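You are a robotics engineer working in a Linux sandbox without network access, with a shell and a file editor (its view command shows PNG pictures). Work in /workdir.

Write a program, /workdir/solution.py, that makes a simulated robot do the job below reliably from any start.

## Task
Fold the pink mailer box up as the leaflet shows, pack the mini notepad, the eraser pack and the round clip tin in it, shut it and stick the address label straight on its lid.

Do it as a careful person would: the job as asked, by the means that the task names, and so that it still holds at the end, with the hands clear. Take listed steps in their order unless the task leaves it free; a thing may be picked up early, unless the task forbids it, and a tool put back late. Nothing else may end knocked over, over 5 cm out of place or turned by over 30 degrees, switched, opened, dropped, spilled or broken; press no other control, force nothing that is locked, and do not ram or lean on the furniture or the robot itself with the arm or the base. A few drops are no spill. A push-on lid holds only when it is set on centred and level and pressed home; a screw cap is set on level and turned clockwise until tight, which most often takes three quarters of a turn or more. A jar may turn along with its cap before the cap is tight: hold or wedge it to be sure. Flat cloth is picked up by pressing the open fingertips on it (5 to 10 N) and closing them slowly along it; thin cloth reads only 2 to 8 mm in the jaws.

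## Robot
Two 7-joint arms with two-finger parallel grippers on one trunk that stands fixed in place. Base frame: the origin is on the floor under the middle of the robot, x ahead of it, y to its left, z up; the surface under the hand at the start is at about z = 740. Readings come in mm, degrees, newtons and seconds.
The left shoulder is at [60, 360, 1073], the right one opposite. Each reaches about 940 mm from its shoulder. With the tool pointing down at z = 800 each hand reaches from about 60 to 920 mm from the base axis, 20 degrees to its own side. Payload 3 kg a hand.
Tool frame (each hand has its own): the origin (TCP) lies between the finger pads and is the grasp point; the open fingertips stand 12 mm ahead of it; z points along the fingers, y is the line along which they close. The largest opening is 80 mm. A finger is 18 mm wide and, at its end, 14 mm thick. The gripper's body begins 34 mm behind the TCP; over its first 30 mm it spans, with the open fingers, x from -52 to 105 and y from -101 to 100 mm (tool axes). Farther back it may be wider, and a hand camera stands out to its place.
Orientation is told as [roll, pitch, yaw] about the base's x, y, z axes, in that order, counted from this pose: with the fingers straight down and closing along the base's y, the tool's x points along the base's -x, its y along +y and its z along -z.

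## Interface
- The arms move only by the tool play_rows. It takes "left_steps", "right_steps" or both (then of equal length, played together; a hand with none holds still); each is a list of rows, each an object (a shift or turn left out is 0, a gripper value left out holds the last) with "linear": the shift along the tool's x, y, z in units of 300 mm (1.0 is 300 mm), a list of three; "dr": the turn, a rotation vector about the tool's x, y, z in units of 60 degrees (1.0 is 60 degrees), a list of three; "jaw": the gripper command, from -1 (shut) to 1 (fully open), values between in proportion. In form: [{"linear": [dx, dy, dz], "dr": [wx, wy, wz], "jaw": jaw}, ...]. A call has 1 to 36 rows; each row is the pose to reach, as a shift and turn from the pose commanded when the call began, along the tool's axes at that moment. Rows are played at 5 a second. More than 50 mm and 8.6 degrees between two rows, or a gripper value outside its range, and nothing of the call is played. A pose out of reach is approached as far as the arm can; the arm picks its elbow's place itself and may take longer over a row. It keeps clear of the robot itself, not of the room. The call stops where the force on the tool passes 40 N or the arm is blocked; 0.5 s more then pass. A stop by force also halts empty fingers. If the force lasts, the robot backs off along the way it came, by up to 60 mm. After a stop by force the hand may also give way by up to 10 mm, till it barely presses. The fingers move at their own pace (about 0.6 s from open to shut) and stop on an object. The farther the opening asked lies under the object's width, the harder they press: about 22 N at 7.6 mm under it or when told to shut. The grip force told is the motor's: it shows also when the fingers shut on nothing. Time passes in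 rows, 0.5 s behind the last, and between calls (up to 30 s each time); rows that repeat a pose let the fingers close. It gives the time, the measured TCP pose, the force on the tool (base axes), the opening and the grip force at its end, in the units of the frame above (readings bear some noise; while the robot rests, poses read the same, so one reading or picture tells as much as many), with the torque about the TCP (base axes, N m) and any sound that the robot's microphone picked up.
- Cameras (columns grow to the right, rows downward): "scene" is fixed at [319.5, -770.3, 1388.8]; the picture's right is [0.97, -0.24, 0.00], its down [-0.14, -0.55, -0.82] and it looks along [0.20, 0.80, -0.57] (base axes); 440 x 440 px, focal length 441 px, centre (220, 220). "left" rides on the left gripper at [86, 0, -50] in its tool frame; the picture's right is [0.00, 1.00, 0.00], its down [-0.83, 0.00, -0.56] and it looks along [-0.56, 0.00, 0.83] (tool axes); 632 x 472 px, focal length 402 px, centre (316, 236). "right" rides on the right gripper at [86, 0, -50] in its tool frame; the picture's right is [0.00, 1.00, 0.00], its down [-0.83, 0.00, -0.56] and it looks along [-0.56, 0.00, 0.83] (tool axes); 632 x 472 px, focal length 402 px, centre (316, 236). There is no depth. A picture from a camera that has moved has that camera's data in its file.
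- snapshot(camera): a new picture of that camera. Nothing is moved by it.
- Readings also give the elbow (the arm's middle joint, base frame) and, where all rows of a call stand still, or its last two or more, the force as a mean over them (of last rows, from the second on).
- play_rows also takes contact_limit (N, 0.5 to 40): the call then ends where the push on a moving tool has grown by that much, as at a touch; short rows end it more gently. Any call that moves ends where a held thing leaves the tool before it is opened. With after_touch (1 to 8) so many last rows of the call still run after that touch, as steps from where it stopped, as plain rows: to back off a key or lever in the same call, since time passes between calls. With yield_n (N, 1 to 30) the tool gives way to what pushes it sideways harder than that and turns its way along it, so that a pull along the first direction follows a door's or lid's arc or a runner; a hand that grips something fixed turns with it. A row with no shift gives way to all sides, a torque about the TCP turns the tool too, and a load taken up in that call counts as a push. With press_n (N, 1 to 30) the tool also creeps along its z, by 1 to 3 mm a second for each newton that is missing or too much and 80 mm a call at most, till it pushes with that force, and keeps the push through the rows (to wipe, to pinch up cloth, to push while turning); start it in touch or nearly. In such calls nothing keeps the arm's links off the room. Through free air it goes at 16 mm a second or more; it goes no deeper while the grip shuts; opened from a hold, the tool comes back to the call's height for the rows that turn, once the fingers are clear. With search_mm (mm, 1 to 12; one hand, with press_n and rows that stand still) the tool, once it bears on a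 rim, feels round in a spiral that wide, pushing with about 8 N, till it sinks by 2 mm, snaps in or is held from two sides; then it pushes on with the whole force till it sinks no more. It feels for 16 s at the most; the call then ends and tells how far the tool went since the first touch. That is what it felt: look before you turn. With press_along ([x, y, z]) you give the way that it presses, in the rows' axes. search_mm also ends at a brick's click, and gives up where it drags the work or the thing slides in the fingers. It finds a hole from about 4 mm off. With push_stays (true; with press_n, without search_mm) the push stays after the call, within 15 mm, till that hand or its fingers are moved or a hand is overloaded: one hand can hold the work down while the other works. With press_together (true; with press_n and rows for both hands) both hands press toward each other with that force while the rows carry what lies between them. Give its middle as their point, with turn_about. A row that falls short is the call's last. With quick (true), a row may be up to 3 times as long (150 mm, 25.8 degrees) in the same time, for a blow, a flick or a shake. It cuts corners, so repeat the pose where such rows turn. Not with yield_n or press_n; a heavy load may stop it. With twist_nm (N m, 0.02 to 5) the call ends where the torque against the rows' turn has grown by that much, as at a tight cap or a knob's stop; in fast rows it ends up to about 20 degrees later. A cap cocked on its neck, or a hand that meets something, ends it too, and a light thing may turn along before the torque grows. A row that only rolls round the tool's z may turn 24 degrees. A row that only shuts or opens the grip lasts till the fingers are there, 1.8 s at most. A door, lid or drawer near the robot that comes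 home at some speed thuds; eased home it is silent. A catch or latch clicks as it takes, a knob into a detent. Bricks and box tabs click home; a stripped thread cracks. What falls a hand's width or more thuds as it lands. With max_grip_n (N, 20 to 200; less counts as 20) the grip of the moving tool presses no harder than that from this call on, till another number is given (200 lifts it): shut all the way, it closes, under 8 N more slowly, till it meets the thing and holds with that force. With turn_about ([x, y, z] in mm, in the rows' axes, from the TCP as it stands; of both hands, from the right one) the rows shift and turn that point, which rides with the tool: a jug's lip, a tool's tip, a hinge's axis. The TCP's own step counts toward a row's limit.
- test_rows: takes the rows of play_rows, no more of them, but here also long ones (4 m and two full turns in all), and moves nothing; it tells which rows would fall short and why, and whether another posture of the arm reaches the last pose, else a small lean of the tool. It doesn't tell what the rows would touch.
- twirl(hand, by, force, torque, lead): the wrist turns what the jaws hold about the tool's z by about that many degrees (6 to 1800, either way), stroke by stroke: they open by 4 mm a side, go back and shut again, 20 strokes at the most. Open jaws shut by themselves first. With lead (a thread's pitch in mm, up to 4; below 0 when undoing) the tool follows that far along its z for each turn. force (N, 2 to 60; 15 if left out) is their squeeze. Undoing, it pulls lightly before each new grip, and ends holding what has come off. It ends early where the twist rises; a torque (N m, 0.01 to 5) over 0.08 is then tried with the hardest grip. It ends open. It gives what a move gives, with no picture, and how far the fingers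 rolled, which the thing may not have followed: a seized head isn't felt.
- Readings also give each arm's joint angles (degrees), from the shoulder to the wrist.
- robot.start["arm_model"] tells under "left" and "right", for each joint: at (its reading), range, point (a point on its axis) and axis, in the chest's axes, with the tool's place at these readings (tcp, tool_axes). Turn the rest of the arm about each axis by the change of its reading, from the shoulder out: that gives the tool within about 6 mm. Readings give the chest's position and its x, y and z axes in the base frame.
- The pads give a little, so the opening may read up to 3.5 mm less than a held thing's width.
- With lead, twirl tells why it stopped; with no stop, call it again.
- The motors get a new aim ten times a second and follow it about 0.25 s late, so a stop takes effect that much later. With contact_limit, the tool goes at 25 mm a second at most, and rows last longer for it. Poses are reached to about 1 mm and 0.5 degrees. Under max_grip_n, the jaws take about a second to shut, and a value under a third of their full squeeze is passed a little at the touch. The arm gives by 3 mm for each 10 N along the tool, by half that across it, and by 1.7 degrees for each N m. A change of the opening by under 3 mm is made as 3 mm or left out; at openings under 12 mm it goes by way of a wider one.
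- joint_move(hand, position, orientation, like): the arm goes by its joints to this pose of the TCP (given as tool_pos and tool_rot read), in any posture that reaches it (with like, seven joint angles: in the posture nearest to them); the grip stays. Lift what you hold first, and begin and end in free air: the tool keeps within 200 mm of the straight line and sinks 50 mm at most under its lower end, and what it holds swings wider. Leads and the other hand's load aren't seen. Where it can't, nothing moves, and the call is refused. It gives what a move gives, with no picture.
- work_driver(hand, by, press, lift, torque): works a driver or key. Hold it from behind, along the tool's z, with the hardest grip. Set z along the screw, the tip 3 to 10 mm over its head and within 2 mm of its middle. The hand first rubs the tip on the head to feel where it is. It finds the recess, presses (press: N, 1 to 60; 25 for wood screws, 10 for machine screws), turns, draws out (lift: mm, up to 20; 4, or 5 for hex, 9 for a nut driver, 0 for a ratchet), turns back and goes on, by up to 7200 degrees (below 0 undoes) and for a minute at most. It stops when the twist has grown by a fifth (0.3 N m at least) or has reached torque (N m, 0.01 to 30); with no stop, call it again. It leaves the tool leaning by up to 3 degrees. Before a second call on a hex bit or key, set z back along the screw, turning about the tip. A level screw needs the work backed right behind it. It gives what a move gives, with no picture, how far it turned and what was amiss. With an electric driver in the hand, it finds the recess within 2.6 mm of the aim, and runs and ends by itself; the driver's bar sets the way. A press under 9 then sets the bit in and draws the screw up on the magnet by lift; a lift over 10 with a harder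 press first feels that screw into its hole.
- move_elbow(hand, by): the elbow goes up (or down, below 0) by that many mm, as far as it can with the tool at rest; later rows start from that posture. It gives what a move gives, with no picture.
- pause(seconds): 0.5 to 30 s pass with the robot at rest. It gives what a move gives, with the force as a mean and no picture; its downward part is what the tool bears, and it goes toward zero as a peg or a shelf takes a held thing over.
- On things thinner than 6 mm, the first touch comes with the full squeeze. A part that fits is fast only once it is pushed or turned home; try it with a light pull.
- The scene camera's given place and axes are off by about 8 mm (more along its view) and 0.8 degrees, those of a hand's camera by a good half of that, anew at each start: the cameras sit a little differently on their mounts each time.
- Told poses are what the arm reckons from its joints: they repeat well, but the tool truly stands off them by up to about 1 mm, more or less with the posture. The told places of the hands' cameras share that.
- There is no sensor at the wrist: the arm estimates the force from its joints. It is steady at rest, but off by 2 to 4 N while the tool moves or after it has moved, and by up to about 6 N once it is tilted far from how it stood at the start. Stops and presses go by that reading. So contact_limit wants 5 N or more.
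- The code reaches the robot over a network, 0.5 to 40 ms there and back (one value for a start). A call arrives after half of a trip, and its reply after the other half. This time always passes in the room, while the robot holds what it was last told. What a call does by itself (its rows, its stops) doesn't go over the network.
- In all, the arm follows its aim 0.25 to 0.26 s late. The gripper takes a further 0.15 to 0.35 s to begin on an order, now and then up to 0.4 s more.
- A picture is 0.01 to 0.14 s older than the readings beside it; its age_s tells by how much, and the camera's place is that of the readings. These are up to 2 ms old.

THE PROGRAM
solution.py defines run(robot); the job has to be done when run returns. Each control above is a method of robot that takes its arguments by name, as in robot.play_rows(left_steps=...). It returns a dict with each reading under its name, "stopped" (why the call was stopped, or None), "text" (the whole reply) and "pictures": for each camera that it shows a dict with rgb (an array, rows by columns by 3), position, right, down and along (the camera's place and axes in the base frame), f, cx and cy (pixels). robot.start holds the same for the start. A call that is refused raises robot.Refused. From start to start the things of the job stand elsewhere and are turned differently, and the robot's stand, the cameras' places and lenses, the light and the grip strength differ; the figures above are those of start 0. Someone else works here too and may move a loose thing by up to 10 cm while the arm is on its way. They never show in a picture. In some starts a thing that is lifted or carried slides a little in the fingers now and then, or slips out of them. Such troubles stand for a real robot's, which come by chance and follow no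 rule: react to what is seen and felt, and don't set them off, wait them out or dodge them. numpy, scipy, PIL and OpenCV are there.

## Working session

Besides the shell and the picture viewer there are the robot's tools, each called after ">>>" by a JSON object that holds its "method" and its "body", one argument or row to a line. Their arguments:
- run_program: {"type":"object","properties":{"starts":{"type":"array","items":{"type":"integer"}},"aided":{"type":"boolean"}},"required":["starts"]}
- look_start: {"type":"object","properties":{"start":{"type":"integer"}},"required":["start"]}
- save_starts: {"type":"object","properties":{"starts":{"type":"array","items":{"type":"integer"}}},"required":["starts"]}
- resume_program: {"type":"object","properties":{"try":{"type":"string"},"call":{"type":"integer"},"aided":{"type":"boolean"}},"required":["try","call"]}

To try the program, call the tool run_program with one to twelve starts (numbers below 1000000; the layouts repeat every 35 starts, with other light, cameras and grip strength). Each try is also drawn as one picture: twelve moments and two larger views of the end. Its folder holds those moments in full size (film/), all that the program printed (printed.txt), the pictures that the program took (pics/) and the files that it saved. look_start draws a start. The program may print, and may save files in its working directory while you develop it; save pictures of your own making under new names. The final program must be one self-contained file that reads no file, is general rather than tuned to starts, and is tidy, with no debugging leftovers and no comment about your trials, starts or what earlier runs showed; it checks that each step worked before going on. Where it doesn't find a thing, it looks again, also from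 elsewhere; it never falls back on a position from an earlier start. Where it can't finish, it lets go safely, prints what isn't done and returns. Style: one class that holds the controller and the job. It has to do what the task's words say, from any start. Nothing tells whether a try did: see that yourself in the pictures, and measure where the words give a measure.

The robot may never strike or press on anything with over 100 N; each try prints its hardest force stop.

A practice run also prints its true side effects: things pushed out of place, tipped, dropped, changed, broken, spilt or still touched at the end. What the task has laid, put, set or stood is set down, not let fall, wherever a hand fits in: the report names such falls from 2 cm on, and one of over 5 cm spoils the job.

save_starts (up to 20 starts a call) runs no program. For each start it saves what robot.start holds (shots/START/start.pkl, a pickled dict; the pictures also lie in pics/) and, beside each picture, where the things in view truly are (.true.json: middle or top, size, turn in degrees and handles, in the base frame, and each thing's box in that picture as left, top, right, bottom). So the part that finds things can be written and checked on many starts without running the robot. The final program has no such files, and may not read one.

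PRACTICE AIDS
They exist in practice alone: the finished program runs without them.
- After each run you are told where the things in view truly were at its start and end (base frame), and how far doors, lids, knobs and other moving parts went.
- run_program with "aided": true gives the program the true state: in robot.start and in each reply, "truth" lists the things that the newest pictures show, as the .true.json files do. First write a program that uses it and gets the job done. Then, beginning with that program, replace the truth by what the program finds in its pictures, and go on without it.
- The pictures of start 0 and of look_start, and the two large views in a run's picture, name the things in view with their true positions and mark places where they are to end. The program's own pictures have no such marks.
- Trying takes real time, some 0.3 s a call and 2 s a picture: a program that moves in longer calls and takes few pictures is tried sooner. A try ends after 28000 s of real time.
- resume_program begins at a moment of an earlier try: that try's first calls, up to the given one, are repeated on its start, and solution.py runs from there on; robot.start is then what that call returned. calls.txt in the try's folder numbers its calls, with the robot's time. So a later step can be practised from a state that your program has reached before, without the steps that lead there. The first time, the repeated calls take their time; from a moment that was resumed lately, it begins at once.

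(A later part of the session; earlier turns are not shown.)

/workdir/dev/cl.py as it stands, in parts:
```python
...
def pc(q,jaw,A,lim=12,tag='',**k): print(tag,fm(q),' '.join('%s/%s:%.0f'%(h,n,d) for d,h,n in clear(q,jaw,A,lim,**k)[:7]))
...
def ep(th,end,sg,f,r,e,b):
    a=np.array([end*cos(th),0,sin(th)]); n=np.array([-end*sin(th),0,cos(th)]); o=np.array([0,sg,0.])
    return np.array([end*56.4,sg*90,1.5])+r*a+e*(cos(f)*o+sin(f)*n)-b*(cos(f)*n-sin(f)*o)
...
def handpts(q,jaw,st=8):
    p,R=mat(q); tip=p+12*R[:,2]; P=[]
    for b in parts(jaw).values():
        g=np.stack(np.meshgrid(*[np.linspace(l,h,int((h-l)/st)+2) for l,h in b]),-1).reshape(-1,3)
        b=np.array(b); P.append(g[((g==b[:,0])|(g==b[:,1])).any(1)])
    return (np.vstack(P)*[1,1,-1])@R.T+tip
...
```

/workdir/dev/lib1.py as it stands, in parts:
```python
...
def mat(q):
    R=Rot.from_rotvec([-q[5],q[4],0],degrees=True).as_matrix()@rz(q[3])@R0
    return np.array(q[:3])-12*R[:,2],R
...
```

```bash
cd /workdir; cat > dev/chkear.py <<'EOF'
import sys; sys.path.insert(0,'/workdir/dev')
from cl import *
def pose(end,f,x):
    *o,r,e,th=x; R=mat(np.r_[0,0,0,o])[1]
    C=np.array([[u,v,0] for u in(-9,9) for v in(40,54)],float)@R.T
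    P=ep(th,end,-1,f,r,e,1.5); n=ep(th,end,-1,f,r,e,2.5)-P
    w=np.exp(-(C@n)/1.5); K=w@C/w.sum()
    return np.r_[P-K+n*(K@n-(C@n).min()),o]
H={'holder':handpts(np.array([-12,100,3.5,0,0,0]),76)}
VF=np.array([[-40,0,-18,-3,30,44,90],[0,0,-18,-3,30,44,90],[25,0,-18,-6,30,45,90],[50,0,-16,-10,30,45,90],[75,0,-10,-12,30,45,90],[100,0,-4,-12,30,44,90],[125,0,2,-12,30,42,86],[160,0,12,-10,30,37,78]])
VB=np.array([[-30,122,11,-27,38,43,90],[-10,112,6,-30,38,43,90],[10,94,-1,-35,38,43,90],[30,70,-10,-34,37,43,90],[45,53,-14,-29,37,43,90],[60,33,-15,-23,38,43,90],[75,10,-16,-17,39,43,90],[90,-11,-20,-14,43,42,90],[110,-12,-17,-6,41,42,87],[130,-5,-13,-6,37,41,82],[160,3,-12,-9,36,37,76]])
for end,V,n in((-1,VF,'rfe'),(1,VB,'rbe')):
    for f in(75,90,100,110,120,130,140,150,160):
        x=[np.interp(f,V[:,0],c) for c in V.T[1:]]
        A=dict(bw=90,fw=90,ld=5,rbe=-20,rfe=85); A[n]=f; A['fw' if end<0 else 'bw']=x[-1]
        pc(pose(end,f,x),80,A,10,tag='%s %d'%(n,f),extra=H)
EOF
python dev/chkear.py
```

```text
rfe 75 [-20.3 -156 18.9 0 -10.0 -12.0] top+1/rfe:-2 mid+1/rfe:0 tip+1/rfe:0 tip-1/riw:3 body/rfe:5 body/fw:6 tip-1/table:6
rfe 90 [-10.7 -144 20.4 0 -6.4 -12.0] top+1/rfe:-2 mid+1/rfe:-1 tip+1/rfe:0 tip-1/riw:5 body/rfe:7 tip-1/table:8
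rfe 100 [-5.2 -137 20.8 0 -4.0 -12.0] mid+1/rfe:-1 tip+1/rfe:0 top+1/rfe:2 tip-1/riw:6 body/rfe:9 block/rlw:9 tip-1/table:9
rfe 110 [-7.2 -130 21.7 0 -1.6 -12.0] mid+1/rfe:-1 tip+1/rfe:0 top+1/rfe:4 block/rlw:6 tip-1/riw:7 body/rfe:9 tip-1/rwt:10
rfe 120 [-11.8 -123 22.2 0 0.8 -12.0] mid+1/rfe:-0 tip+1/rfe:1 top+1/rfe:5 block/rlw:7 tip-1/riw:8 tip-1/rwt:9
rfe 130 [-18.0 -117 22.8 0 3.4 -11.7] tip+1/rfe:0 mid+1/rfe:1 top+1/rfe:6 tip-1/riw:8 tip-1/rwt:8 block/rlw:9 tip-1/row:10
rfe 140 [-25.3 -113 23.3 0 6.3 -11.1] tip+1/rfe:0 mid+1/rfe:3 top+1/rfe:7 tip-1/rwt:9 tip-1/riw:9 tip-1/row:10 wrist/rlw:10
rfe 150 [-33 -110 23.3 0 9.1 -10.6] tip+1/rfe:1 mid+1/rfe:5 top+1/rfe:9 tip-1/rwt:9 tip-1/row:9 wrist/rlw:10
rfe 160 [-41 -108 22.8 0 12.0 -10.0] tip+1/rfe:0 mid+1/rfe:7 tip-1/row:9 tip-1/rwt:9 wrist/rlw:9 wrist/ld:10
rbe 75 [32 -154 29.5 10.0 -16.0 -17.0] tip+1/rbe:0 mid+1/rbe:1 block/rlw:9
rbe 90 [14.3 -145 31 -11.0 -20.0 -14.0] tip+1/rbe:0 mid+1/rbe:4 tip-1/riw:9
rbe 100 [10.0 -137 33 -11.5 -18.5 -10.0] tip+1/rbe:0 mid+1/rbe:2 tip+1/rfe:7 mid+1/rfe:7
rbe 110 [3.8 -129 34 -12.0 -17.0 -6.0] tip+1/rbe:0 mid+1/rbe:2 tip+1/rfe:4 mid+1/rfe:5
rbe 120 [8.3 -122 34 -8.5 -15.0 -6.0] tip+1/rbe:0 mid+1/rbe:1
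rbe 130 [16.8 -117 34 -5.0 -13.0 -6.0] tip+1/rbe:0 mid+1/rbe:2 block/rlw:9
rbe 140 [26.3 -114 33 -2.3 -12.7 -7.0] tip+1/rbe:0 mid+1/rbe:4 block/rlw:4
rbe 150 [36 -111 32 0.3 -12.3 -8.0] block/rlw:-3 tip+1/rbe:0 mid+1/rbe:5
rbe 160 [46 -108 30 3.0 -12.0 -9.0] block/rlw:-8 tip+1/rbe:0 mid+1/rbe:7
```

```bash
cd /workdir; cat dev/mk.sh; cat dev/lib1.py; ls runs | tail -8
```

```text
#!/bin/bash
# usage: mk.sh 'statements'
cd /workdir; cat dev/lib1.py dev/job1.py > solution.py
printf 'def run(robot):\n    b=J(robot); b.look()\n    try:\n        %s\n    except SystemExit: pass\n' "$1" >> solution.py; python -m py_compile solution.py
import numpy as np, cv2, json, time, pickle
from scipy.spatial.transform import Rotation as Rot
np.set_printoptions(precision=1,suppress=True,linewidth=200)
R0=np.diag([-1.,1,-1]); TABLE=740.
def rz(a): return Rot.from_euler('z',a,degrees=True).as_matrix()
def rpy(r,p,y): return Rot.from_euler('xyz',[r,p,y],degrees=True).as_matrix()@R0
def mat(q):
    R=Rot.from_rotvec([-q[5],q[4],0],degrees=True).as_matrix()@rz(q[3])@R0
    return np.array(q[:3])-12*R[:,2],R
def vec(p,R,near):
    up=-R[:,2]; a=np.degrees(np.arccos(np.clip(up[2],-1,1))); d=up[:2]/max(np.linalg.norm(up[:2]),1e-9)*a
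    M=Rot.from_rotvec([-d[1],d[0],0],degrees=True).as_matrix().T@R@R0
    y=np.degrees(np.arctan2(M[1,0],M[0,0])); y=near+(y-near+180)%360-180
    return np.r_[p+12*R[:,2],y,d]
fm=lambda v:'['+' '.join('%.0f'%x if abs(x)>30 or abs(x)<.25 else '%.1f'%x for x in v)+']'
class B:
    def __init__(s,robot):
        s.r=robot; s.last=robot.start; s.cmd={}
        for h in('left','right'):
            s.cmd[h]=s.meas(h)
        s.box=np.zeros(3); s.t0=time.time()
    def meas(s,h):
        j=s.last[h+'_joint angles']; p=np.array(s.last[h+'_tool_pos'],float)
        az=np.degrees(np.arctan2(p[1]-(360 if h=='left' else -360),p[0]-60))
        return vec(p,rpy(*s.last[h+'_tool_rot']),s.cmd[h][3] if h in s.cmd else az-j[6])
    def sync(s,h): s.cmd[h]=s.meas(h)
    def W(s,x,y,z,yaw=0,lx=0,ly=0):
        R=rz(s.box[2]); return np.r_[R@[x,y,z]+[s.box[0],s.box[1],TABLE],yaw+s.box[2],(R@[lx,ly,0])[:2]]
    def L(s,q):
        R=rz(-s.box[2]); return np.r_[R@(q[:3]-[s.box[0],s.box[1],TABLE]),q[3]-s.box[2],(R@[q[4],q[5],0])[:2]]
    def F(s,h): return rz(-s.box[2])@s.last[h+'_wrist_force']
    def go(s,h,*qs,jaw=None,step=40,ang=7,hold=0,**kw):
        return s.go2({h:qs},jaw={h:jaw},step=step,ang=ang,hold=hold,**kw)
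    def go2(s,paths,jaw={},step=40,ang=7,hold=0,**kw):
        s.log=getattr(s,'log',[])
        P={}
        for h,qs in paths.items():
            P[h]=[]; a=s.cmd[h]
            for q in qs:
                q=np.array(q,float)
                if len(q)==6: q=np.r_[q,np.nan if jaw.get(h) is None else jaw[h]]
                a=np.r_[a[:6],q[6]]; da=abs(q[3]-a[3])+np.linalg.norm(q[4:6]-a[4:6])
                n=max(1,int(np.ceil(max((np.linalg.norm(q[:3]-a[:3])+da*.21)/step,da/ang))))
                P[h]+=[a+(q-a)*k/n for k in range(1,n+1)]; a=q
        n=max(len(v) for v in P.values())+hold
        for h in P: P[h]+=[P[h][-1]]*(n-len(P[h]))
        for i in range(0,n,36):
            args={}
            for h in P:
                p0,Ra=mat(s.cmd[h]); rows=[]
                for q in P[h][i:i+36]:
                    p,R=mat(q)
                    row=dict(linear=(Ra.T@(p-p0)/300).tolist(),dr=(Rot.from_matrix(Ra.T@R).as_rotvec(degrees=True)/60).tolist())
                    if q[6]==q[6]: row['jaw']=float(np.clip(q[6]/40-1,-1,1))
                    rows.append(row)
                args[h+'_steps']=rows
            s.last=s.r.play_rows(**args,**kw)
            for h in P: s.cmd[h]=P[h][i:i+36][-1][:6]
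            s.log.append({k:v for k,v in s.last.items() if k!='pictures'}); pickle.dump(s.log,open('log.pkl','wb'))
            for l in s.last['text'].split('\n'):
                if not l.startswith(('t:','left_','right_','chest','stops so','left joints','right joints')): print('   |',l[:200])
            if s.last['stopped'] or 'out of reach' in s.last['text']:
                for h in P: s.sync(h)
                break
        return s.last
    def show(s,tag,*hs):
        print('%.1f'%s.last['t'],tag,*[f"{h[0]} {fm(s.L(s.meas(h)))} F{fm(s.F(h))} w{s.last[h+'_width']:.0f} g{s.last[h+'_grasp_force']:.0f} j{s.last[h+'_joint angles'][4]:.0f},{s.last[h+'_joint angles'][5]:.0f},{s.last[h+'_joint angles'][6]:.0f} e{s.last[h+'_elbow'][2]-740:.0f}" for h in hs],s.angles())
    def snap(s,c='scene'):
        r=s.r.snapshot(camera=c); s.last=dict(s.last); s.last['truth']=r.get('truth'); return r
    def truth(s): return {t['name']:t for t in (s.last.get('truth') or [])}
    def angles(s):
        T=s.truth(); o=[]
        for n,t in sorted(T.items()):
            if 'now' in t and abs(t['now'])>1.5: o.append(''.join(w[0] for w in n.split()[3:])+('d' if n.endswith('lid') else '')+'=%.0f'%t['now'])
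        if 'pink mailer box' in T:
            t=T['pink mailer box']; o.append(f"box{fm(t['centre'])},{t['yaw']+90:.0f},{t['tilt']}")
        return ' '.join(o)
    def truebox(s):
        T=s.truth(); t=T['pink mailer box']; s.box=np.array([t['centre'][0],t['centre'][1],(t['yaw']+90+180)%360-180])
sin=lambda a:np.sin(np.radians(a)); cos=lambda a:np.cos(np.radians(a))
def _test(s,paths,show=True):
    args={}
    n=max(len(v) for v in paths.values())
    for h,qs in paths.items():
        p0,Ra=mat(s.cmd[h]); rows=[]
        for q in list(qs)+[qs[-1]]*(n-len(qs)):
            p,R=mat(q); rows.append(dict(linear=(Ra.T@(p-p0)/300).tolist(),dr=(Rot.from_matrix(Ra.T@R).as_rotvec(degrees=True)/60).tolist()))
        args[h+'_steps']=rows
    try: r=s.r.test_rows(**args)
    except Exception as e: return 'REF '+str(e)[:200]
    return r['text']
B.test=_test
def _along(s,h,d): return (mat(s.cmd[h])[1].T@rz(s.box[2])@np.array(d,float)).tolist()
B.along=_along
def _hold(s,h,q,n=22):
    s.go(h,q,step=5); s.go(h,q,hold=6,press_n=n,push_stays=True,press_along=s.along(h,[0,0,-1])); s.sync(h)
B.hold=_hold
038_start0
039_start0
040_start0
041_start0
042_start0
043_start0
044_start0
045_start0
```

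```bash
cd /workdir; cat dev/job1.py
```

```text
HAND={1:'left',-1:'right'}
class J(B):
    def up(s,h,z=200):
        q=s.L(s.cmd[h]); q[2]=max(q[2],z); s.go(h,s.W(*q))
    def chk(s,tag,*h):
        s.show(tag,*h)
        if s.last['stopped'] and 'changed by as much' not in s.last['text']: s.snap(); raise SystemExit
    def look(s):
        s.snap(); T=s.truth()
        for c in ('right','left'):
            if 'pink mailer box' in s.truth(): break
            s.snap(c)
        s.truebox()
    def thrust(s,h,P,x0,R,fs,sg=1):
        """P(d,u,z,twist,roll): pose d along flap, u across"""
        s.go(h,P(x0+18,0,60,3,0),P(x0+18,0,8,3,0),jaw=48)
        s.go(h,P(x0+18,0,-2,3,0),step=1.2,contact_limit=5)
        z=s.L(s.meas(h))[2]+.2
        s.go(h,P(x0+18,0,z,3,0),hold=1)
        s.go(h,P(x0+3,0,z,3,0),step=1.2,contact_limit=5); s.show('edge',h)
        ax=(s.L(P(1,0,0,0,0))-s.L(P(0,0,0,0,0)))[:3]
        def at(): q=s.L(s.cmd[h]); return q[:3]@ax,q[2]
        def pr(q,**k):
            s.go(h,q,press_n=7,press_along=s.along(h,-ax),**k); s.sync(h); return at()
        d,_=at(); d,z=pr(P(d,0,z,3,0),hold=2); s.show('press',h)
        d,z=pr(P(d-400/R,0,z+R*.115,3,0),step=2.5); s.show('rise',h)
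        d,z=pr(P(d,.6,z-38*sin(12),3,12),ang=2.5)
        d,z=pr(P(d,.6,z,-3,12),ang=2); s.show('swap',h)
        d,z=pr(P(d-R*.016,0,z+R*.09,-3,12),step=4); s.show('rise',h)
        s.go(h,*[P(d+(R+dr)*cos(f)-R*cos(12),0,z+(R+dr)*sin(f)-R*sin(12),-3,12) for f,dr in fs],step=12); s.show('arc',h)
    def flaphold(s,side):
        h=HAND[side]; s.go(h,s.W(0,side*195,170,-90*side,0,18*side),s.W(0,side*195,15,-90*side,0,18*side),jaw=66)
        s.hold(h,s.W(0,side*195,5.5,-90*side,0,18*side),25)
    def back1(s):
        W=s.W; h='right'
        s.go2({'left':[W(-15,30,170,0,5,0),W(-15,30,15,0,5,0)],h:[W(315,-10,170,3)]},jaw={'left':66,h:48})
        s.hold('left',W(-15,30,4,0,5,0)); s.chk('hold','left')
        P=lambda d,u,z,tw,ro: W(d,-10+u,z,tw,0,-ro)
        s.thrust(h,P,297,239,[(16,.3),(20,.8),(25,1.3),(30,2),(36,2.5),(43,2.5),(50,2.5),(57,2.5),(64,2.5),(70,2.5)])
        s.last=s.r.pause(seconds=2)
        q=s.L(s.cmd[h]); s.go(h,*[W(56.4+250*cos(f)+12,-10,245*sin(f)-12,-3,0,-12) for f in (60,50,40)],W(310,-10,160,0),step=20); s.look(); s.chk('back1',h,'left')
    def back2(s):
        W=s.W; h='right'; s.up('left',170); s.flaphold(1); s.chk('hold','left')
        A=lambda f,ov=25: W(56.4+241*cos(f)+10,-40,241*sin(f)-ov,0,0,-12)
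        s.go(h,W(310,-40,70,0,0,-12),jaw=0)
        for fs in ((24,30,36,43,50,60),(70,80,90,100)):
            s.go(h,*[A(f) for f in fs],step=15); s.chk('f%d'%fs[-1],h,'left')
        C=lambda t,r: W(56.4+r*cos(t)+1.5*sin(t)+9,-40,1.5+r*sin(t)-1.5*cos(t),0,0,-12)
        for t in (110,120,130,137,143):
            s.go(h,C(t,215),step=15); s.chk('t%d'%t,h,'left')
        s.last=s.r.pause(seconds=5); s.snap(); s.chk('held',h,'left')
        s.go(h,C(130,220),C(115,225),C(100,228),C(85,230),C(72,235),C(72,290),step=25); s.look(); s.chk('free',h,'left')
    def front2(s):
        W=s.W; h='right'; o=(0,-10,-12)
        P=lambda t,r=60: W(-56.5-r*cos(t)-1.5*sin(t)-9,-25,3.5+r*sin(t)-1.5*cos(t),*o)
        s.go(h,W(-60,-60,290,*o),W(-120,-40,150,*o),W(-120,-25,50,*o))
        s.go(h,*[P(t) for t in np.linspace(60,128,9)],step=8); s.chk('128',h,'left')
        s.go(h,P(138),step=1.5,contact_limit=6); s.chk('138',h,'left')
        s.last=s.r.pause(seconds=5); s.chk('held',h,'left')
        s.go(h,*[P(t) for t in np.linspace(125,65,5)],W(-110,-25,130,*o),step=20); s.look(); s.chk('free',h,'left')
    def ep(s,th,end,sg,f,r,e,b):
        a=np.array([end*cos(th),0,sin(th)]); n=np.array([-end*sin(th),0,cos(th)]); o=np.array([0,sg,0.])
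        return np.array([end*56.4,sg*90,1.5])+r*a+e*(cos(f)*o+sin(f)*n)-b*(cos(f)*n-sin(f)*o)
    def at(s,P,K,o,sg):
        """right-side pose whose hand point K lies at P, mirrored for the left"""
        R=mat(np.r_[0,0,0,o])[1]; q=np.r_[P-R@[K[0],K[1],-K[2]],o]
        return s.W(*(q*[1,-sg,1,-sg,1,-sg]))
    def earpose(s,sg,end,f,x,th=90):
        *o,r,e=x; R=mat(np.r_[0,0,0,o])[1]
        C=np.array([[u,v,0] for u in(-9,9) for v in(40,54)],float)@R.T
        P=s.ep(th,end,-1,f,r,e,1.5); n=s.ep(th,end,-1,f,r,e,2.5)-P
        w=np.exp(-(C@n)/1.5); K=w@C/w.sum()
        return s.at(P-K+n*(K@n-(C@n).min()),(0,0,0),o,sg)
    def ear(s,sg,end,top=135):
        h=HAND[sg]; o=HAND[-sg]; W=s.W
        if end<0: V=np.array([[-40,0,-18,-3,30,44],[0,0,-18,-3,30,44],[25,0,-18,-6,30,45],[50,0,-16,-10,30,45],[75,0,-10,-12,30,45],[100,0,-6,-12,30,44],[118,0,-4,-12,30,44],[150,0,-4,-12,30,44]])
        else: V=np.array([[-30,122,11,-27,38,43],[-10,112,6,-30,38,43],[10,94,-1,-35,38,43],[30,70,-10,-34,37,43],[45,53,-14,-29,37,43],[60,33,-15,-23,38,43],[75,10,-16,-17,39,43],[90,-11,-20,-14,43,42],[110,-20,-20,2,45,42],[130,-19,-12,3,41,43]])
        def E(f,d=(0,0,0)):
            q=s.earpose(sg,end,f,[np.interp(f,V[:,0],c) for c in V.T[1:]]); q[:3]+=rz(s.box[2])@(np.array(d)*[1,-sg,1]); return q
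        if end<0:
            s.go(h,E(-40,(0,0,100)),jaw=80); s.elbow(h,380); s.go(h,E(-40))
        else:
            s.go(h,W(0,sg*210,150,0,0,sg*10),W(60,sg*215,150,-sg*110,5,sg*20),jaw=80); s.elbow(h,380)
            s.go(h,E(-32,(10,-50,60)),E(-32,(4,-15,10)),E(-32),step=25)
        s.snap(h); s.chk('e0',h,o)
        for fs in((-15,0,15,30),(45,60,75),(90,105,120)):
            s.go(h,*[E(f) for f in fs],step=8,ang=6); s.snap(); s.chk('e%d'%fs[-1],h,o)
        s.go(h,E(top),step=3,hold=14); s.snap(); s.chk('held',h,o)
        s.go(h,E(110),E(85),E(70,(0,-10,0)),E(70,(-10,-45,80)),step=20); s.snap(); s.chk('free',h,o)
    def elbow(s,h,z):
        s.last=s.r.move_elbow(hand=h,by=float(z+740-s.last[h+'_elbow'][2])); print(s.last['text'][:200].split('t:')[0])
    def basehold(s,y=100):
        W=s.W; h='left'; q=s.L(s.cmd[h])
        s.go(h,W(0,200,150,q[3],0,10),W(-10,200,150,q[3]//360*360+360*(q[3]%360>180),0,0),jaw=76); s.sync(h); s.cmd[h][3]=(s.cmd[h][3]+180)%360-180
        s.elbow(h,420)
        s.go(h,W(-12,y,130,0,0,0),W(-12,y,15,0,0,0),step=20); s.chk('basehold',h)
        s.hold(h,W(-12,y,4,0,0,0),25); s.snap(); s.chk('basehold',h)
    def flap(s,al,be,l,k=.5):
        d=lambda t:np.array([cos(t),sin(t)])
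        return np.array([93.2,1.5])+69.1*d(al)+6.8*d(al+be*k)+l*d(al+be)-1.5*d(al+be+90)
    def side(s,sg,x=-10,jaw=62):
        h=HAND[sg]; o=HAND[-sg]; W=s.W
        def P(rho,z,roll=0,j=jaw): return s.at(np.array([x,-rho,z]),(0,j/2+14,0),(0,0,-roll),sg)
        s.go(h,P(246,110,-1),P(246,8,-1),jaw=jaw); s.chk('down',h,o)
        s.go(h,P(246,-2,-1),step=1.2,contact_limit=5)
        here=lambda: s.L(s.meas(h))[:3]-s.L(P(0,0,-1))[:3]
        z=here()[2]+.3
        s.go(h,P(246,z,-1),hold=1)
        s.go(h,P(230,z,-1),step=1.2,contact_limit=5); s.show('edge',h,o)
        s.go(h,P(sg*here()[1],z,-1),hold=2,press_n=7,press_along=s.along(h,[0,-sg,0])); s.sync(h); s.show('press',h,o)
        off=np.array([sg*here()[1]-236.,z-.5]); print(off)
        def Q(al,be,up,roll=0,k=1):
            if al+be<=90: p=s.flap(al,be,67,.8)-[0,up]
            else: p=s.flap(al,be,67-up,.8)
            return P(*(p+off*k),roll)
        def look(t): s.snap(h); s.chk(t,h,o)
        s.go(h,*[Q(a,b,-.3) for a,b in((0,4),(0,8),(1,12),(2.5,17),(4,22),(6,30),(7,38),(7,50))],step=4,hold=6); look('55')
        s.side2(sg,x,jaw)
    def side2(s,sg,x=-10,jaw=62):
        h=HAND[sg]; o=HAND[-sg]; W=s.W
        def P(rho,z,roll=0,j=jaw): return s.at(np.array([x,-rho,z]),(0,j/2+14,0),(0,0,-roll),sg)
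        def look(t): s.snap(h); s.chk(t,h,o)
        Q=lambda al,be,l,roll=18: P(*s.flap(al,be,l,.85),roll)
        s.go(h,P(198,58,3),P(186,46,10),P(171,37,16),step=5,ang=3); look('85')
        s.go(h,Q(8,82,30),Q(25,82,31),step=6); look('107')
        s.go(h,Q(45,82,33),Q(65,82,36),step=6); look('147')
        s.go(h,Q(80,82,39),Q(90,82,42),step=6); look('172')
        C=lambda rho,z,roll,j: np.r_[W(x,sg*rho,z,0,0,sg*roll),j]
        s.go(h,C(76,62,14,48),step=3,hold=2); look('190')
        q=s.L(s.cmd[o]); s.go(o,W(*(q+[-3,0,12,0,0,0])),W(*(q+[-3,-sg*80,16,0,0,0])),W(*(q+[-10,-sg*100,120,0,-4,0]))); look('left')
        s.go(h,C(74,52,5,44),step=3,hold=2); look('205')
        s.go(h,C(74,42,0,44),step=3); look('215')
        s.go(h,C(74,30,0,44),step=3); look('225')
        for j in(36,22,12,0):
            s.go(h,C(min(96-j/2,89.8),30,0,j),step=3,hold=3); look('j%d'%j)
        s.go(h,C(89.8,22,0,0),step=2,hold=3); look('press')
        s.go(h,C(89.8,30,0,0),step=2); s.go(h,C(89.8,30,0,26),hold=4); look('open')
        if s.last[h+'_grasp_force']>5: raise SystemExit
        s.go(h,C(85,30,0,45),hold=4); look('open')
        s.go(h,C(85,130,0,45)); look('up'); s.snap()
    def latch(s,sg,x=-10):
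        h=HAND[sg]; o=HAND[-sg]; W=s.W
        def look(t): s.snap(h); s.chk(t,h)
        C=lambda rho,z,roll,j: np.r_[W(x,sg*rho,z,0,0,sg*roll),j]
        s.go(h,C(73,25,0,46),step=2,hold=2); look('press')
        for j,z in((38,24),(30,24),(22,23),(14,23),(0,23),(0,20)):
            s.go(h,C(min(95.2-j/2,89.8),z,0,j),step=3,hold=3); look('j%d'%j)
        s.go(h,C(89.8,30,0,0),step=3,hold=2); look('unpress')
        s.go(h,C(89.8,30,0,24),hold=4); look('open')
        s.go(h,C(84,30,0,40),hold=4); look('open')
        s.go(h,C(84,34,0,56),hold=4); s.go(h,C(84,130,0,56)); look('up'); s.snap()
    def over(s):
        W=s.W; h='right'; o=(0,-10,-12)
        P=lambda t,r=60: W(-56.5-r*cos(t)-1.5*sin(t)-9,-25,3.5+r*sin(t)-1.5*cos(t),*o)
        for t in (141,145,149,153,158,163):
            s.go(h,P(t),step=1.5,hold=3); s.snap(); s.chk('t%d'%t,h,'left')
            if np.linalg.norm(s.F(h))>20: break
        s.last=s.r.pause(seconds=2); s.snap(); s.chk('held',h,'left')
        s.go(h,*[P(t) for t in np.linspace(145,65,7)],W(-110,-25,130,*o),step=20); s.look(); s.chk('free',h,'left')
        s.last=s.r.pause(seconds=20); s.look(); s.chk('free',h,'left')
    def back3(s):
        W=s.W; h='right'
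        def C(t,r,lx=22): return s.at(np.array([56.4+r*cos(t)+1.5*sin(t),-25,1.5+r*sin(t)-1.5*cos(t)]),(9,0,0),(0,lx,-10),-1)
        s.go(h,C(130,200,5),C(128,150,22),C(126,90),C(124,60),step=15); s.snap(); s.chk('slid',h,'left')
        s.go(h,C(135,60),C(146,60),step=3); s.snap(); s.chk('146',h,'left')
        s.go(h,C(146,60),hold=22,press_n=29,press_along=s.along(h,[-sin(152),0,cos(152)])); s.snap(); s.chk('pressed',h,'left')
        s.sync(h)
        s.go(h,C(140,60),C(125,62),C(105,64,30),C(90,70,32),C(70,80,32),W(150,-30,200,0,10,-10),W(150,-30,290,0,0,-10),step=20); s.sync(h); s.look(); s.chk('free',h,'left')
    def front3(s):
        W=s.W; h='right'; o=(0,-10,-12)
        P=lambda t,r=60: W(-56.5-r*cos(t)-1.5*sin(t)-9,-25,3.5+r*sin(t)-1.5*cos(t),*o)
        s.go(h,W(-60,-60,290,*o),W(-120,-40,150,*o),W(-120,-25,50,*o))
        s.go(h,*[P(t) for t in np.linspace(60,128,9)],step=8); s.go(h,P(137),P(146),step=3); s.chk('146',h,'left')
        s.go(h,P(146),hold=22,press_n=29,press_along=s.along(h,[sin(152),0,cos(152)])); s.snap(); s.chk('pressed',h,'left')
        s.sync(h)
        s.go(h,*[P(t) for t in np.linspace(140,75,6)],W(-110,-25,130,*o),step=20); s.sync(h); s.look(); s.chk('free',h,'left')
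    def nudge(s,sg):
        h=HAND[sg]
        W=lambda x,y,z,lx=0,ly=15: s.W(x,sg*y,z,0,lx,sg*ly)
        s.go(h,W(60,220,130),W(140,200,240),W(140,50,240,10),W(120,50,215,10),jaw=0)
        s.go(h,W(47,50,215,10),step=12,hold=2); s.go(h,W(90,50,220,10),W(90,50,270,10),W(-100,100,270,0),W(-100,70,50),step=40)
        s.go(h,W(-65.5,70,50),step=4,hold=2); s.go(h,W(-90,70,60),W(-80,200,120)); s.snap(); s.chk('nudged',h)
```

```bash
cd /workdir; cat dev/cl.py; cat dev/chkear.py
```

```text
import numpy as np, cv2, sys
sys.path.insert(0,'/workdir/dev')
from lib1 import *
def fill(poly,st=3.):
    poly=np.array(poly,float); lo=poly.min(0); hi=poly.max(0); P=[]
    for x in np.arange(lo[0],hi[0],st):
        for y in np.arange(lo[1],hi[1],st):
            if cv2.pointPolygonTest(poly.astype('f4'),(x,y),False)>=0: P.append((x,y))
    for a,b in zip(poly,np.roll(poly,-1,0)):
        n=int(np.linalg.norm(b-a)/1.5)+1
        P+=[a+(b-a)*k/n for k in range(n)]
    P=np.array(P); return np.c_[P,np.full(len(P),1.5)]
def rect(x0,x1,y0,y1): return [(x0,y0),(x1,y0),(x1,y1),(x0,y1)]
# name: parent, polygon, hinge point, outward dir
PAN={'base':(None,rect(-56.4,56.4,-93,93),None,None),
 'fw':('base',rect(-125.3,-56.5,-90,90),(-56.5,0),(-1,0)),
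 'bw':('base',rect(56.4,125.4,-90,90),(56.4,0),(1,0)),
 'ld':('bw',rect(125.4,234.9,-82,82),(125.4,0),(1,0)),
 'tf':('ld',[(234.9,-77),(280,-77),(292,-70),(297,-58),(297,58),(292,70),(280,77),(234.9,77)],(234.9,0),(1,0))}
for n,g in(('l',1),('r',-1)):
    S=lambda p:[(x,y*g) for x,y in p]
    ear=[(59.5,90),(123.5,90),(121.7,117.5),(107.5,142.5),(63,142.5),(59.5,139)]
    PAN[n+'be']=('bw',S(ear),(0,90*g),(0,g)); PAN[n+'fe']=('fw',S([(-x,y) for x,y in ear]),(0,90*g),(0,g))
    PAN[n+'ow']=('base',S(rect(-58,58,93.2,162.3)),(0,93.2*g),(0,g))
    PAN[n+'wt']=(n+'ow',S(rect(-55,55,162.3,169.1)),(0,162.3*g),(0,g))
    PAN[n+'iw']=(n+'wt',S([(-54,169.1),(54,169.1),(51,236),(40,236),(40,239),(20,239),(20,236),(-20,236),(-20,239),(-40,239),(-40,236),(-51,236)]),(0,169.1*g),(0,g))
    PAN[n+'lw']=('ld',S([(128,82),(228,82),(207,142),(174,142),(152,133),(137,114)]),(0,82*g),(0,g))
PTS={k:fill(v[1]) for k,v in PAN.items()}
def xf(n,A,P):
    while PAN[n][0]:
        par,_,h,d=PAN[n]; h=np.array([*h,1.5]); ax=np.cross([*d,0],[0,0,1])
        P=Rot.from_rotvec(ax*A.get(n,0),degrees=True).apply(P-h)+h; n=par
    return P
def panels(A): return {n:xf(n,A,PTS[n]) for n in PAN}
def parts(jaw):
    j=jaw/2; o={}
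    for g in(1,-1):
        o['tip%+d'%g]=((-9,9),sorted((g*j,g*(j+14))),(0,18))
        o['mid%+d'%g]=((-9,9),sorted((g*j,g*(j+19))),(18,32))
        o['top%+d'%g]=((-10,10),sorted((g*j,g*(j+26))),(32,46))
    o['body']=((-22,22),(-102,102),(46,60)); o['body2']=((-31,31),(-102,102),(60,112))
    o['block']=((-54,-29),(-17,17),(59,96)); o['cam']=((72,110),(-13,13),(60,96)); o['rod']=((30,90),(-6,6),(80,115))
    o['wrist']=((-46,46),(-46,46),(112,300))
    return o
def local(q,P):
    p,R=mat(q); X=(P-(p+12*R[:,2]))@R; X[:,2]*=-1; return X
def clear(q,jaw,A,lim=12,extra={}):
    out=[]; pn=panels(A); pn.update(extra)
    p,R=mat(q); tip=p+12*R[:,2]
    for hn,b in parts(jaw).items():
        b=np.array(b,float); c=b.mean(1); h=(b[:,1]-b[:,0])/2
        cor=np.array([[x,y,-z] for x in b[0] for y in b[1] for z in b[2]])@R.T+tip
        if cor[:,2].min()<lim: out.append((cor[:,2].min(),hn,'table'))
        for n,P in pn.items():
            d=abs(local(q,P)-c)-h; d=(np.linalg.norm(np.maximum(d,0),axis=1)+np.minimum(d.max(1),0)).min()-1.5
            if d<lim: out.append((d,hn,n))
    return sorted(out)
def pc(q,jaw,A,lim=12,tag='',**k): print(tag,fm(q),' '.join('%s/%s:%.0f'%(h,n,d) for d,h,n in clear(q,jaw,A,lim,**k)[:7]))
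def dist(q,jaw,P):
    X=local(q,P); best=1e9,None
    for hn,b in parts(jaw).items():
        b=np.array(b,float); d=abs(X-b.mean(1))-(b[:,1]-b[:,0])/2
        d=(np.linalg.norm(np.maximum(d,0),axis=1)+np.minimum(d.max(1),0)).min()-1.5
        if d<best[0]: best=d,hn
    return best
def push(qs,jaw,A,name,f0=0,n=6,lim=8,dirn=1):
    """quasi-static: how far the panel is pushed along the path"""
    f=f0; qs=[np.array(q,float) for q in qs]
    for i,q in enumerate(qs):
        for k in (range(1,n+1) if i else [n]):
            p=qs[i-1]+(q-qs[i-1])*k/n if i else q
            while dist(p,jaw,xf(name,dict(A,**{name:f}),PTS[name]))[0]<0 and abs(f)<170: f+=dirn
        pc(q,jaw,dict(A,**{name:f}),lim,tag='%4d'%f)
def ep(th,end,sg,f,r,e,b):
    a=np.array([end*cos(th),0,sin(th)]); n=np.array([-end*sin(th),0,cos(th)]); o=np.array([0,sg,0.])
    return np.array([end*56.4,sg*90,1.5])+r*a+e*(cos(f)*o+sin(f)*n)-b*(cos(f)*n-sin(f)*o)
def tab(q,jaw):
    p,R=mat(q); tip=p+12*R[:,2]
    return min((np.array([[x,y,-z] for x in b[0] for y in b[1] for z in b[2]])@R.T+tip)[:,2].min() for b in parts(jaw).values())
def handpts(q,jaw,st=8):
    p,R=mat(q); tip=p+12*R[:,2]; P=[]
    for b in parts(jaw).values():
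        g=np.stack(np.meshgrid(*[np.linspace(l,h,int((h-l)/st)+2) for l,h in b]),-1).reshape(-1,3)
        b=np.array(b); P.append(g[((g==b[:,0])|(g==b[:,1])).any(1)])
    return (np.vstack(P)*[1,1,-1])@R.T+tip
def at(P,K,o):
    """pose with orientation o whose hand point K=(u,v,s) lies at P"""
    R=mat(np.r_[0,0,0,o])[1]; return np.r_[P-R@[K[0],K[1],-K[2]],o]
import sys; sys.path.insert(0,'/workdir/dev')
from cl import *
def pose(end,f,x):
    *o,r,e,th=x; R=mat(np.r_[0,0,0,o])[1]
    C=np.array([[u,v,0] for u in(-9,9) for v in(40,54)],float)@R.T
    P=ep(th,end,-1,f,r,e,1.5); n=ep(th,end,-1,f,r,e,2.5)-P
    w=np.exp(-(C@n)/1.5); K=w@C/w.sum()
    return np.r_[P-K+n*(K@n-(C@n).min()),o]
H={'holder':handpts(np.array([-12,100,3.5,0,0,0]),76)}
VF=np.array([[-40,0,-18,-3,30,44,90],[0,0,-18,-3,30,44,90],[25,0,-18,-6,30,45,90],[50,0,-16,-10,30,45,90],[75,0,-10,-12,30,45,90],[100,0,-4,-12,30,44,90],[125,0,2,-12,30,42,86],[160,0,12,-10,30,37,78]])
VB=np.array([[-30,122,11,-27,38,43,90],[-10,112,6,-30,38,43,90],[10,94,-1,-35,38,43,90],[30,70,-10,-34,37,43,90],[45,53,-14,-29,37,43,90],[60,33,-15,-23,38,43,90],[75,10,-16,-17,39,43,90],[90,-11,-20,-14,43,42,90],[110,-12,-17,-6,41,42,87],[130,-5,-13,-6,37,41,82],[160,3,-12,-9,36,37,76]])
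for end,V,n in((-1,VF,'rfe'),(1,VB,'rbe')):
    for f in(75,90,100,110,120,130,140,150,160):
        x=[np.interp(f,V[:,0],c) for c in V.T[1:]]
        A=dict(bw=90,fw=90,ld=5,rbe=-20,rfe=85); A[n]=f; A['fw' if end<0 else 'bw']=x[-1]
        pc(pose(end,f,x),80,A,10,tag='%s %d'%(n,f),extra=H)
```

```bash
cd /workdir; sed -i 's/\[130,-5,-13,-6,37,41,82\],\[160,3,-12,-9,36,37,76\]/[130,-5,-17,-6,36,41,82],[160,3,-23,-9,34,37,76]/' dev/chkear.py; python dev/chkear.py; cat runs/042_start0/calls.txt | cut -c1-110 | sed -n '95,160p'
```

```text
rfe 75 [-20.3 -156 18.9 0 -10.0 -12.0] top+1/rfe:-2 mid+1/rfe:0 tip+1/rfe:0 tip-1/riw:3 body/rfe:5 body/fw:6 tip-1/table:6
rfe 90 [-10.7 -144 20.4 0 -6.4 -12.0] top+1/rfe:-2 mid+1/rfe:-1 tip+1/rfe:0 tip-1/riw:5 body/rfe:7 tip-1/table:8
rfe 100 [-5.2 -137 20.8 0 -4.0 -12.0] mid+1/rfe:-1 tip+1/rfe:0 top+1/rfe:2 tip-1/riw:6 body/rfe:9 block/rlw:9 tip-1/table:9
rfe 110 [-7.2 -130 21.7 0 -1.6 -12.0] mid+1/rfe:-1 tip+1/rfe:0 top+1/rfe:4 block/rlw:6 tip-1/riw:7 body/rfe:9 tip-1/rwt:10
rfe 120 [-11.8 -123 22.2 0 0.8 -12.0] mid+1/rfe:-0 tip+1/rfe:1 top+1/rfe:5 block/rlw:7 tip-1/riw:8 tip-1/rwt:9
rfe 130 [-18.0 -117 22.8 0 3.4 -11.7] tip+1/rfe:0 mid+1/rfe:1 top+1/rfe:6 tip-1/riw:8 tip-1/rwt:8 block/rlw:9 tip-1/row:10
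rfe 140 [-25.3 -113 23.3 0 6.3 -11.1] tip+1/rfe:0 mid+1/rfe:3 top+1/rfe:7 tip-1/rwt:9 tip-1/riw:9 tip-1/row:10 wrist/rlw:10
rfe 150 [-33 -110 23.3 0 9.1 -10.6] tip+1/rfe:1 mid+1/rfe:5 top+1/rfe:9 tip-1/rwt:9 tip-1/row:9 wrist/rlw:10
rfe 160 [-41 -108 22.8 0 12.0 -10.0] tip+1/rfe:0 mid+1/rfe:7 tip-1/row:9 tip-1/rwt:9 wrist/rlw:9 wrist/ld:10
rbe 75 [32 -154 29.5 10.0 -16.0 -17.0] tip+1/rbe:0 mid+1/rbe:1 block/rlw:9
rbe 90 [14.3 -145 31 -11.0 -20.0 -14.0] tip+1/rbe:0 mid+1/rbe:4 tip-1/riw:9
rbe 100 [10.0 -137 33 -11.5 -18.5 -10.0] tip+1/rbe:0 mid+1/rbe:2 tip+1/rfe:7 mid+1/rfe:7
rbe 110 [3.8 -129 34 -12.0 -17.0 -6.0] tip+1/rbe:0 mid+1/rbe:2 tip+1/rfe:4 mid+1/rfe:5
rbe 120 [8.5 -122 33 -8.5 -17.0 -6.0] tip+1/rbe:0 mid+1/rbe:1 body/rfe:10
rbe 130 [17.1 -117 32 -5.0 -17.0 -6.0] tip+1/rbe:0 mid+1/rbe:2
rbe 140 [26.8 -114 31 -2.3 -19.0 -7.0] tip+1/rbe:0 mid+1/rbe:5
rbe 150 [37 -111 29.3 0.3 -21.0 -8.0] tip+1/rbe:1 block/rlw:7 mid+1/rbe:8
rbe 160 [47 -108 27.5 3.0 -23.0 -9.0] tip+1/rbe:0 block/rlw:2 mid+1/rbe:10
95 160.8 s play_rows
96 161.6 s play_rows
97 163.5 s play_rows
98 165.1 s play_rows
99 168.3 s play_rows
100 171.2 s play_rows
101 172.3 s play_rows
102 173.5 s play_rows
103 174.6 s play_rows
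104 174.6 s snapshot
105 178.0 s play_rows
106 178.0 s snapshot
107 180.1 s play_rows
108 180.2 s snapshot
109 185.3 s play_rows
110 185.3 s snapshot
111 189.9 s play_rows
112 189.9 s snapshot
113 193.8 s play_rows
114 198.1 s play_rows
115 200.2 s play_rows
116 205.3 s play_rows
117 205.4 s snapshot
118 208.0 s play_rows
119 208.0 s snapshot
120 212.4 s play_rows
121 215.5 s move_elbow
122 218.4 s play_rows
123 219.5 s play_rows
124 221.5 s play_rows
125 221.5 s snapshot
126 222.8 s play_rows
127 224.8 s move_elbow
128 225.9 s play_rows
129 225.9 s snapshot
130 228.2 s play_rows
131 228.3 s snapshot
132 230.0 s play_rows
133 230.1 s snapshot
134 231.8 s play_rows
135 231.8 s snapshot
136 236.0 s play_rows
137 236.0 s snapshot
138 238.6 s play_rows
139 238.6 s snapshot
140 243.1 s play_rows
141 244.2 s move_elbow
142 246.6 s play_rows
143 246.6 s snapshot
144 250.2 s play_rows
145 250.2 s snapshot
146 253.5 s play_rows
147 253.6 s snapshot
148 256.5 s play_rows
149 256.5 s snapshot
150 260.9 s play_rows
151 260.9 s snapshot
152 264.6 s play_rows
153 264.7 s snapshot
154 267.2 s play_rows
155 269.7 s play_rows
156 270.6 s play_rows
157 273.1 s play_rows
158 274.3 s play_rows
159 280.8 s play_rows
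160 280.9 s snapshot
```

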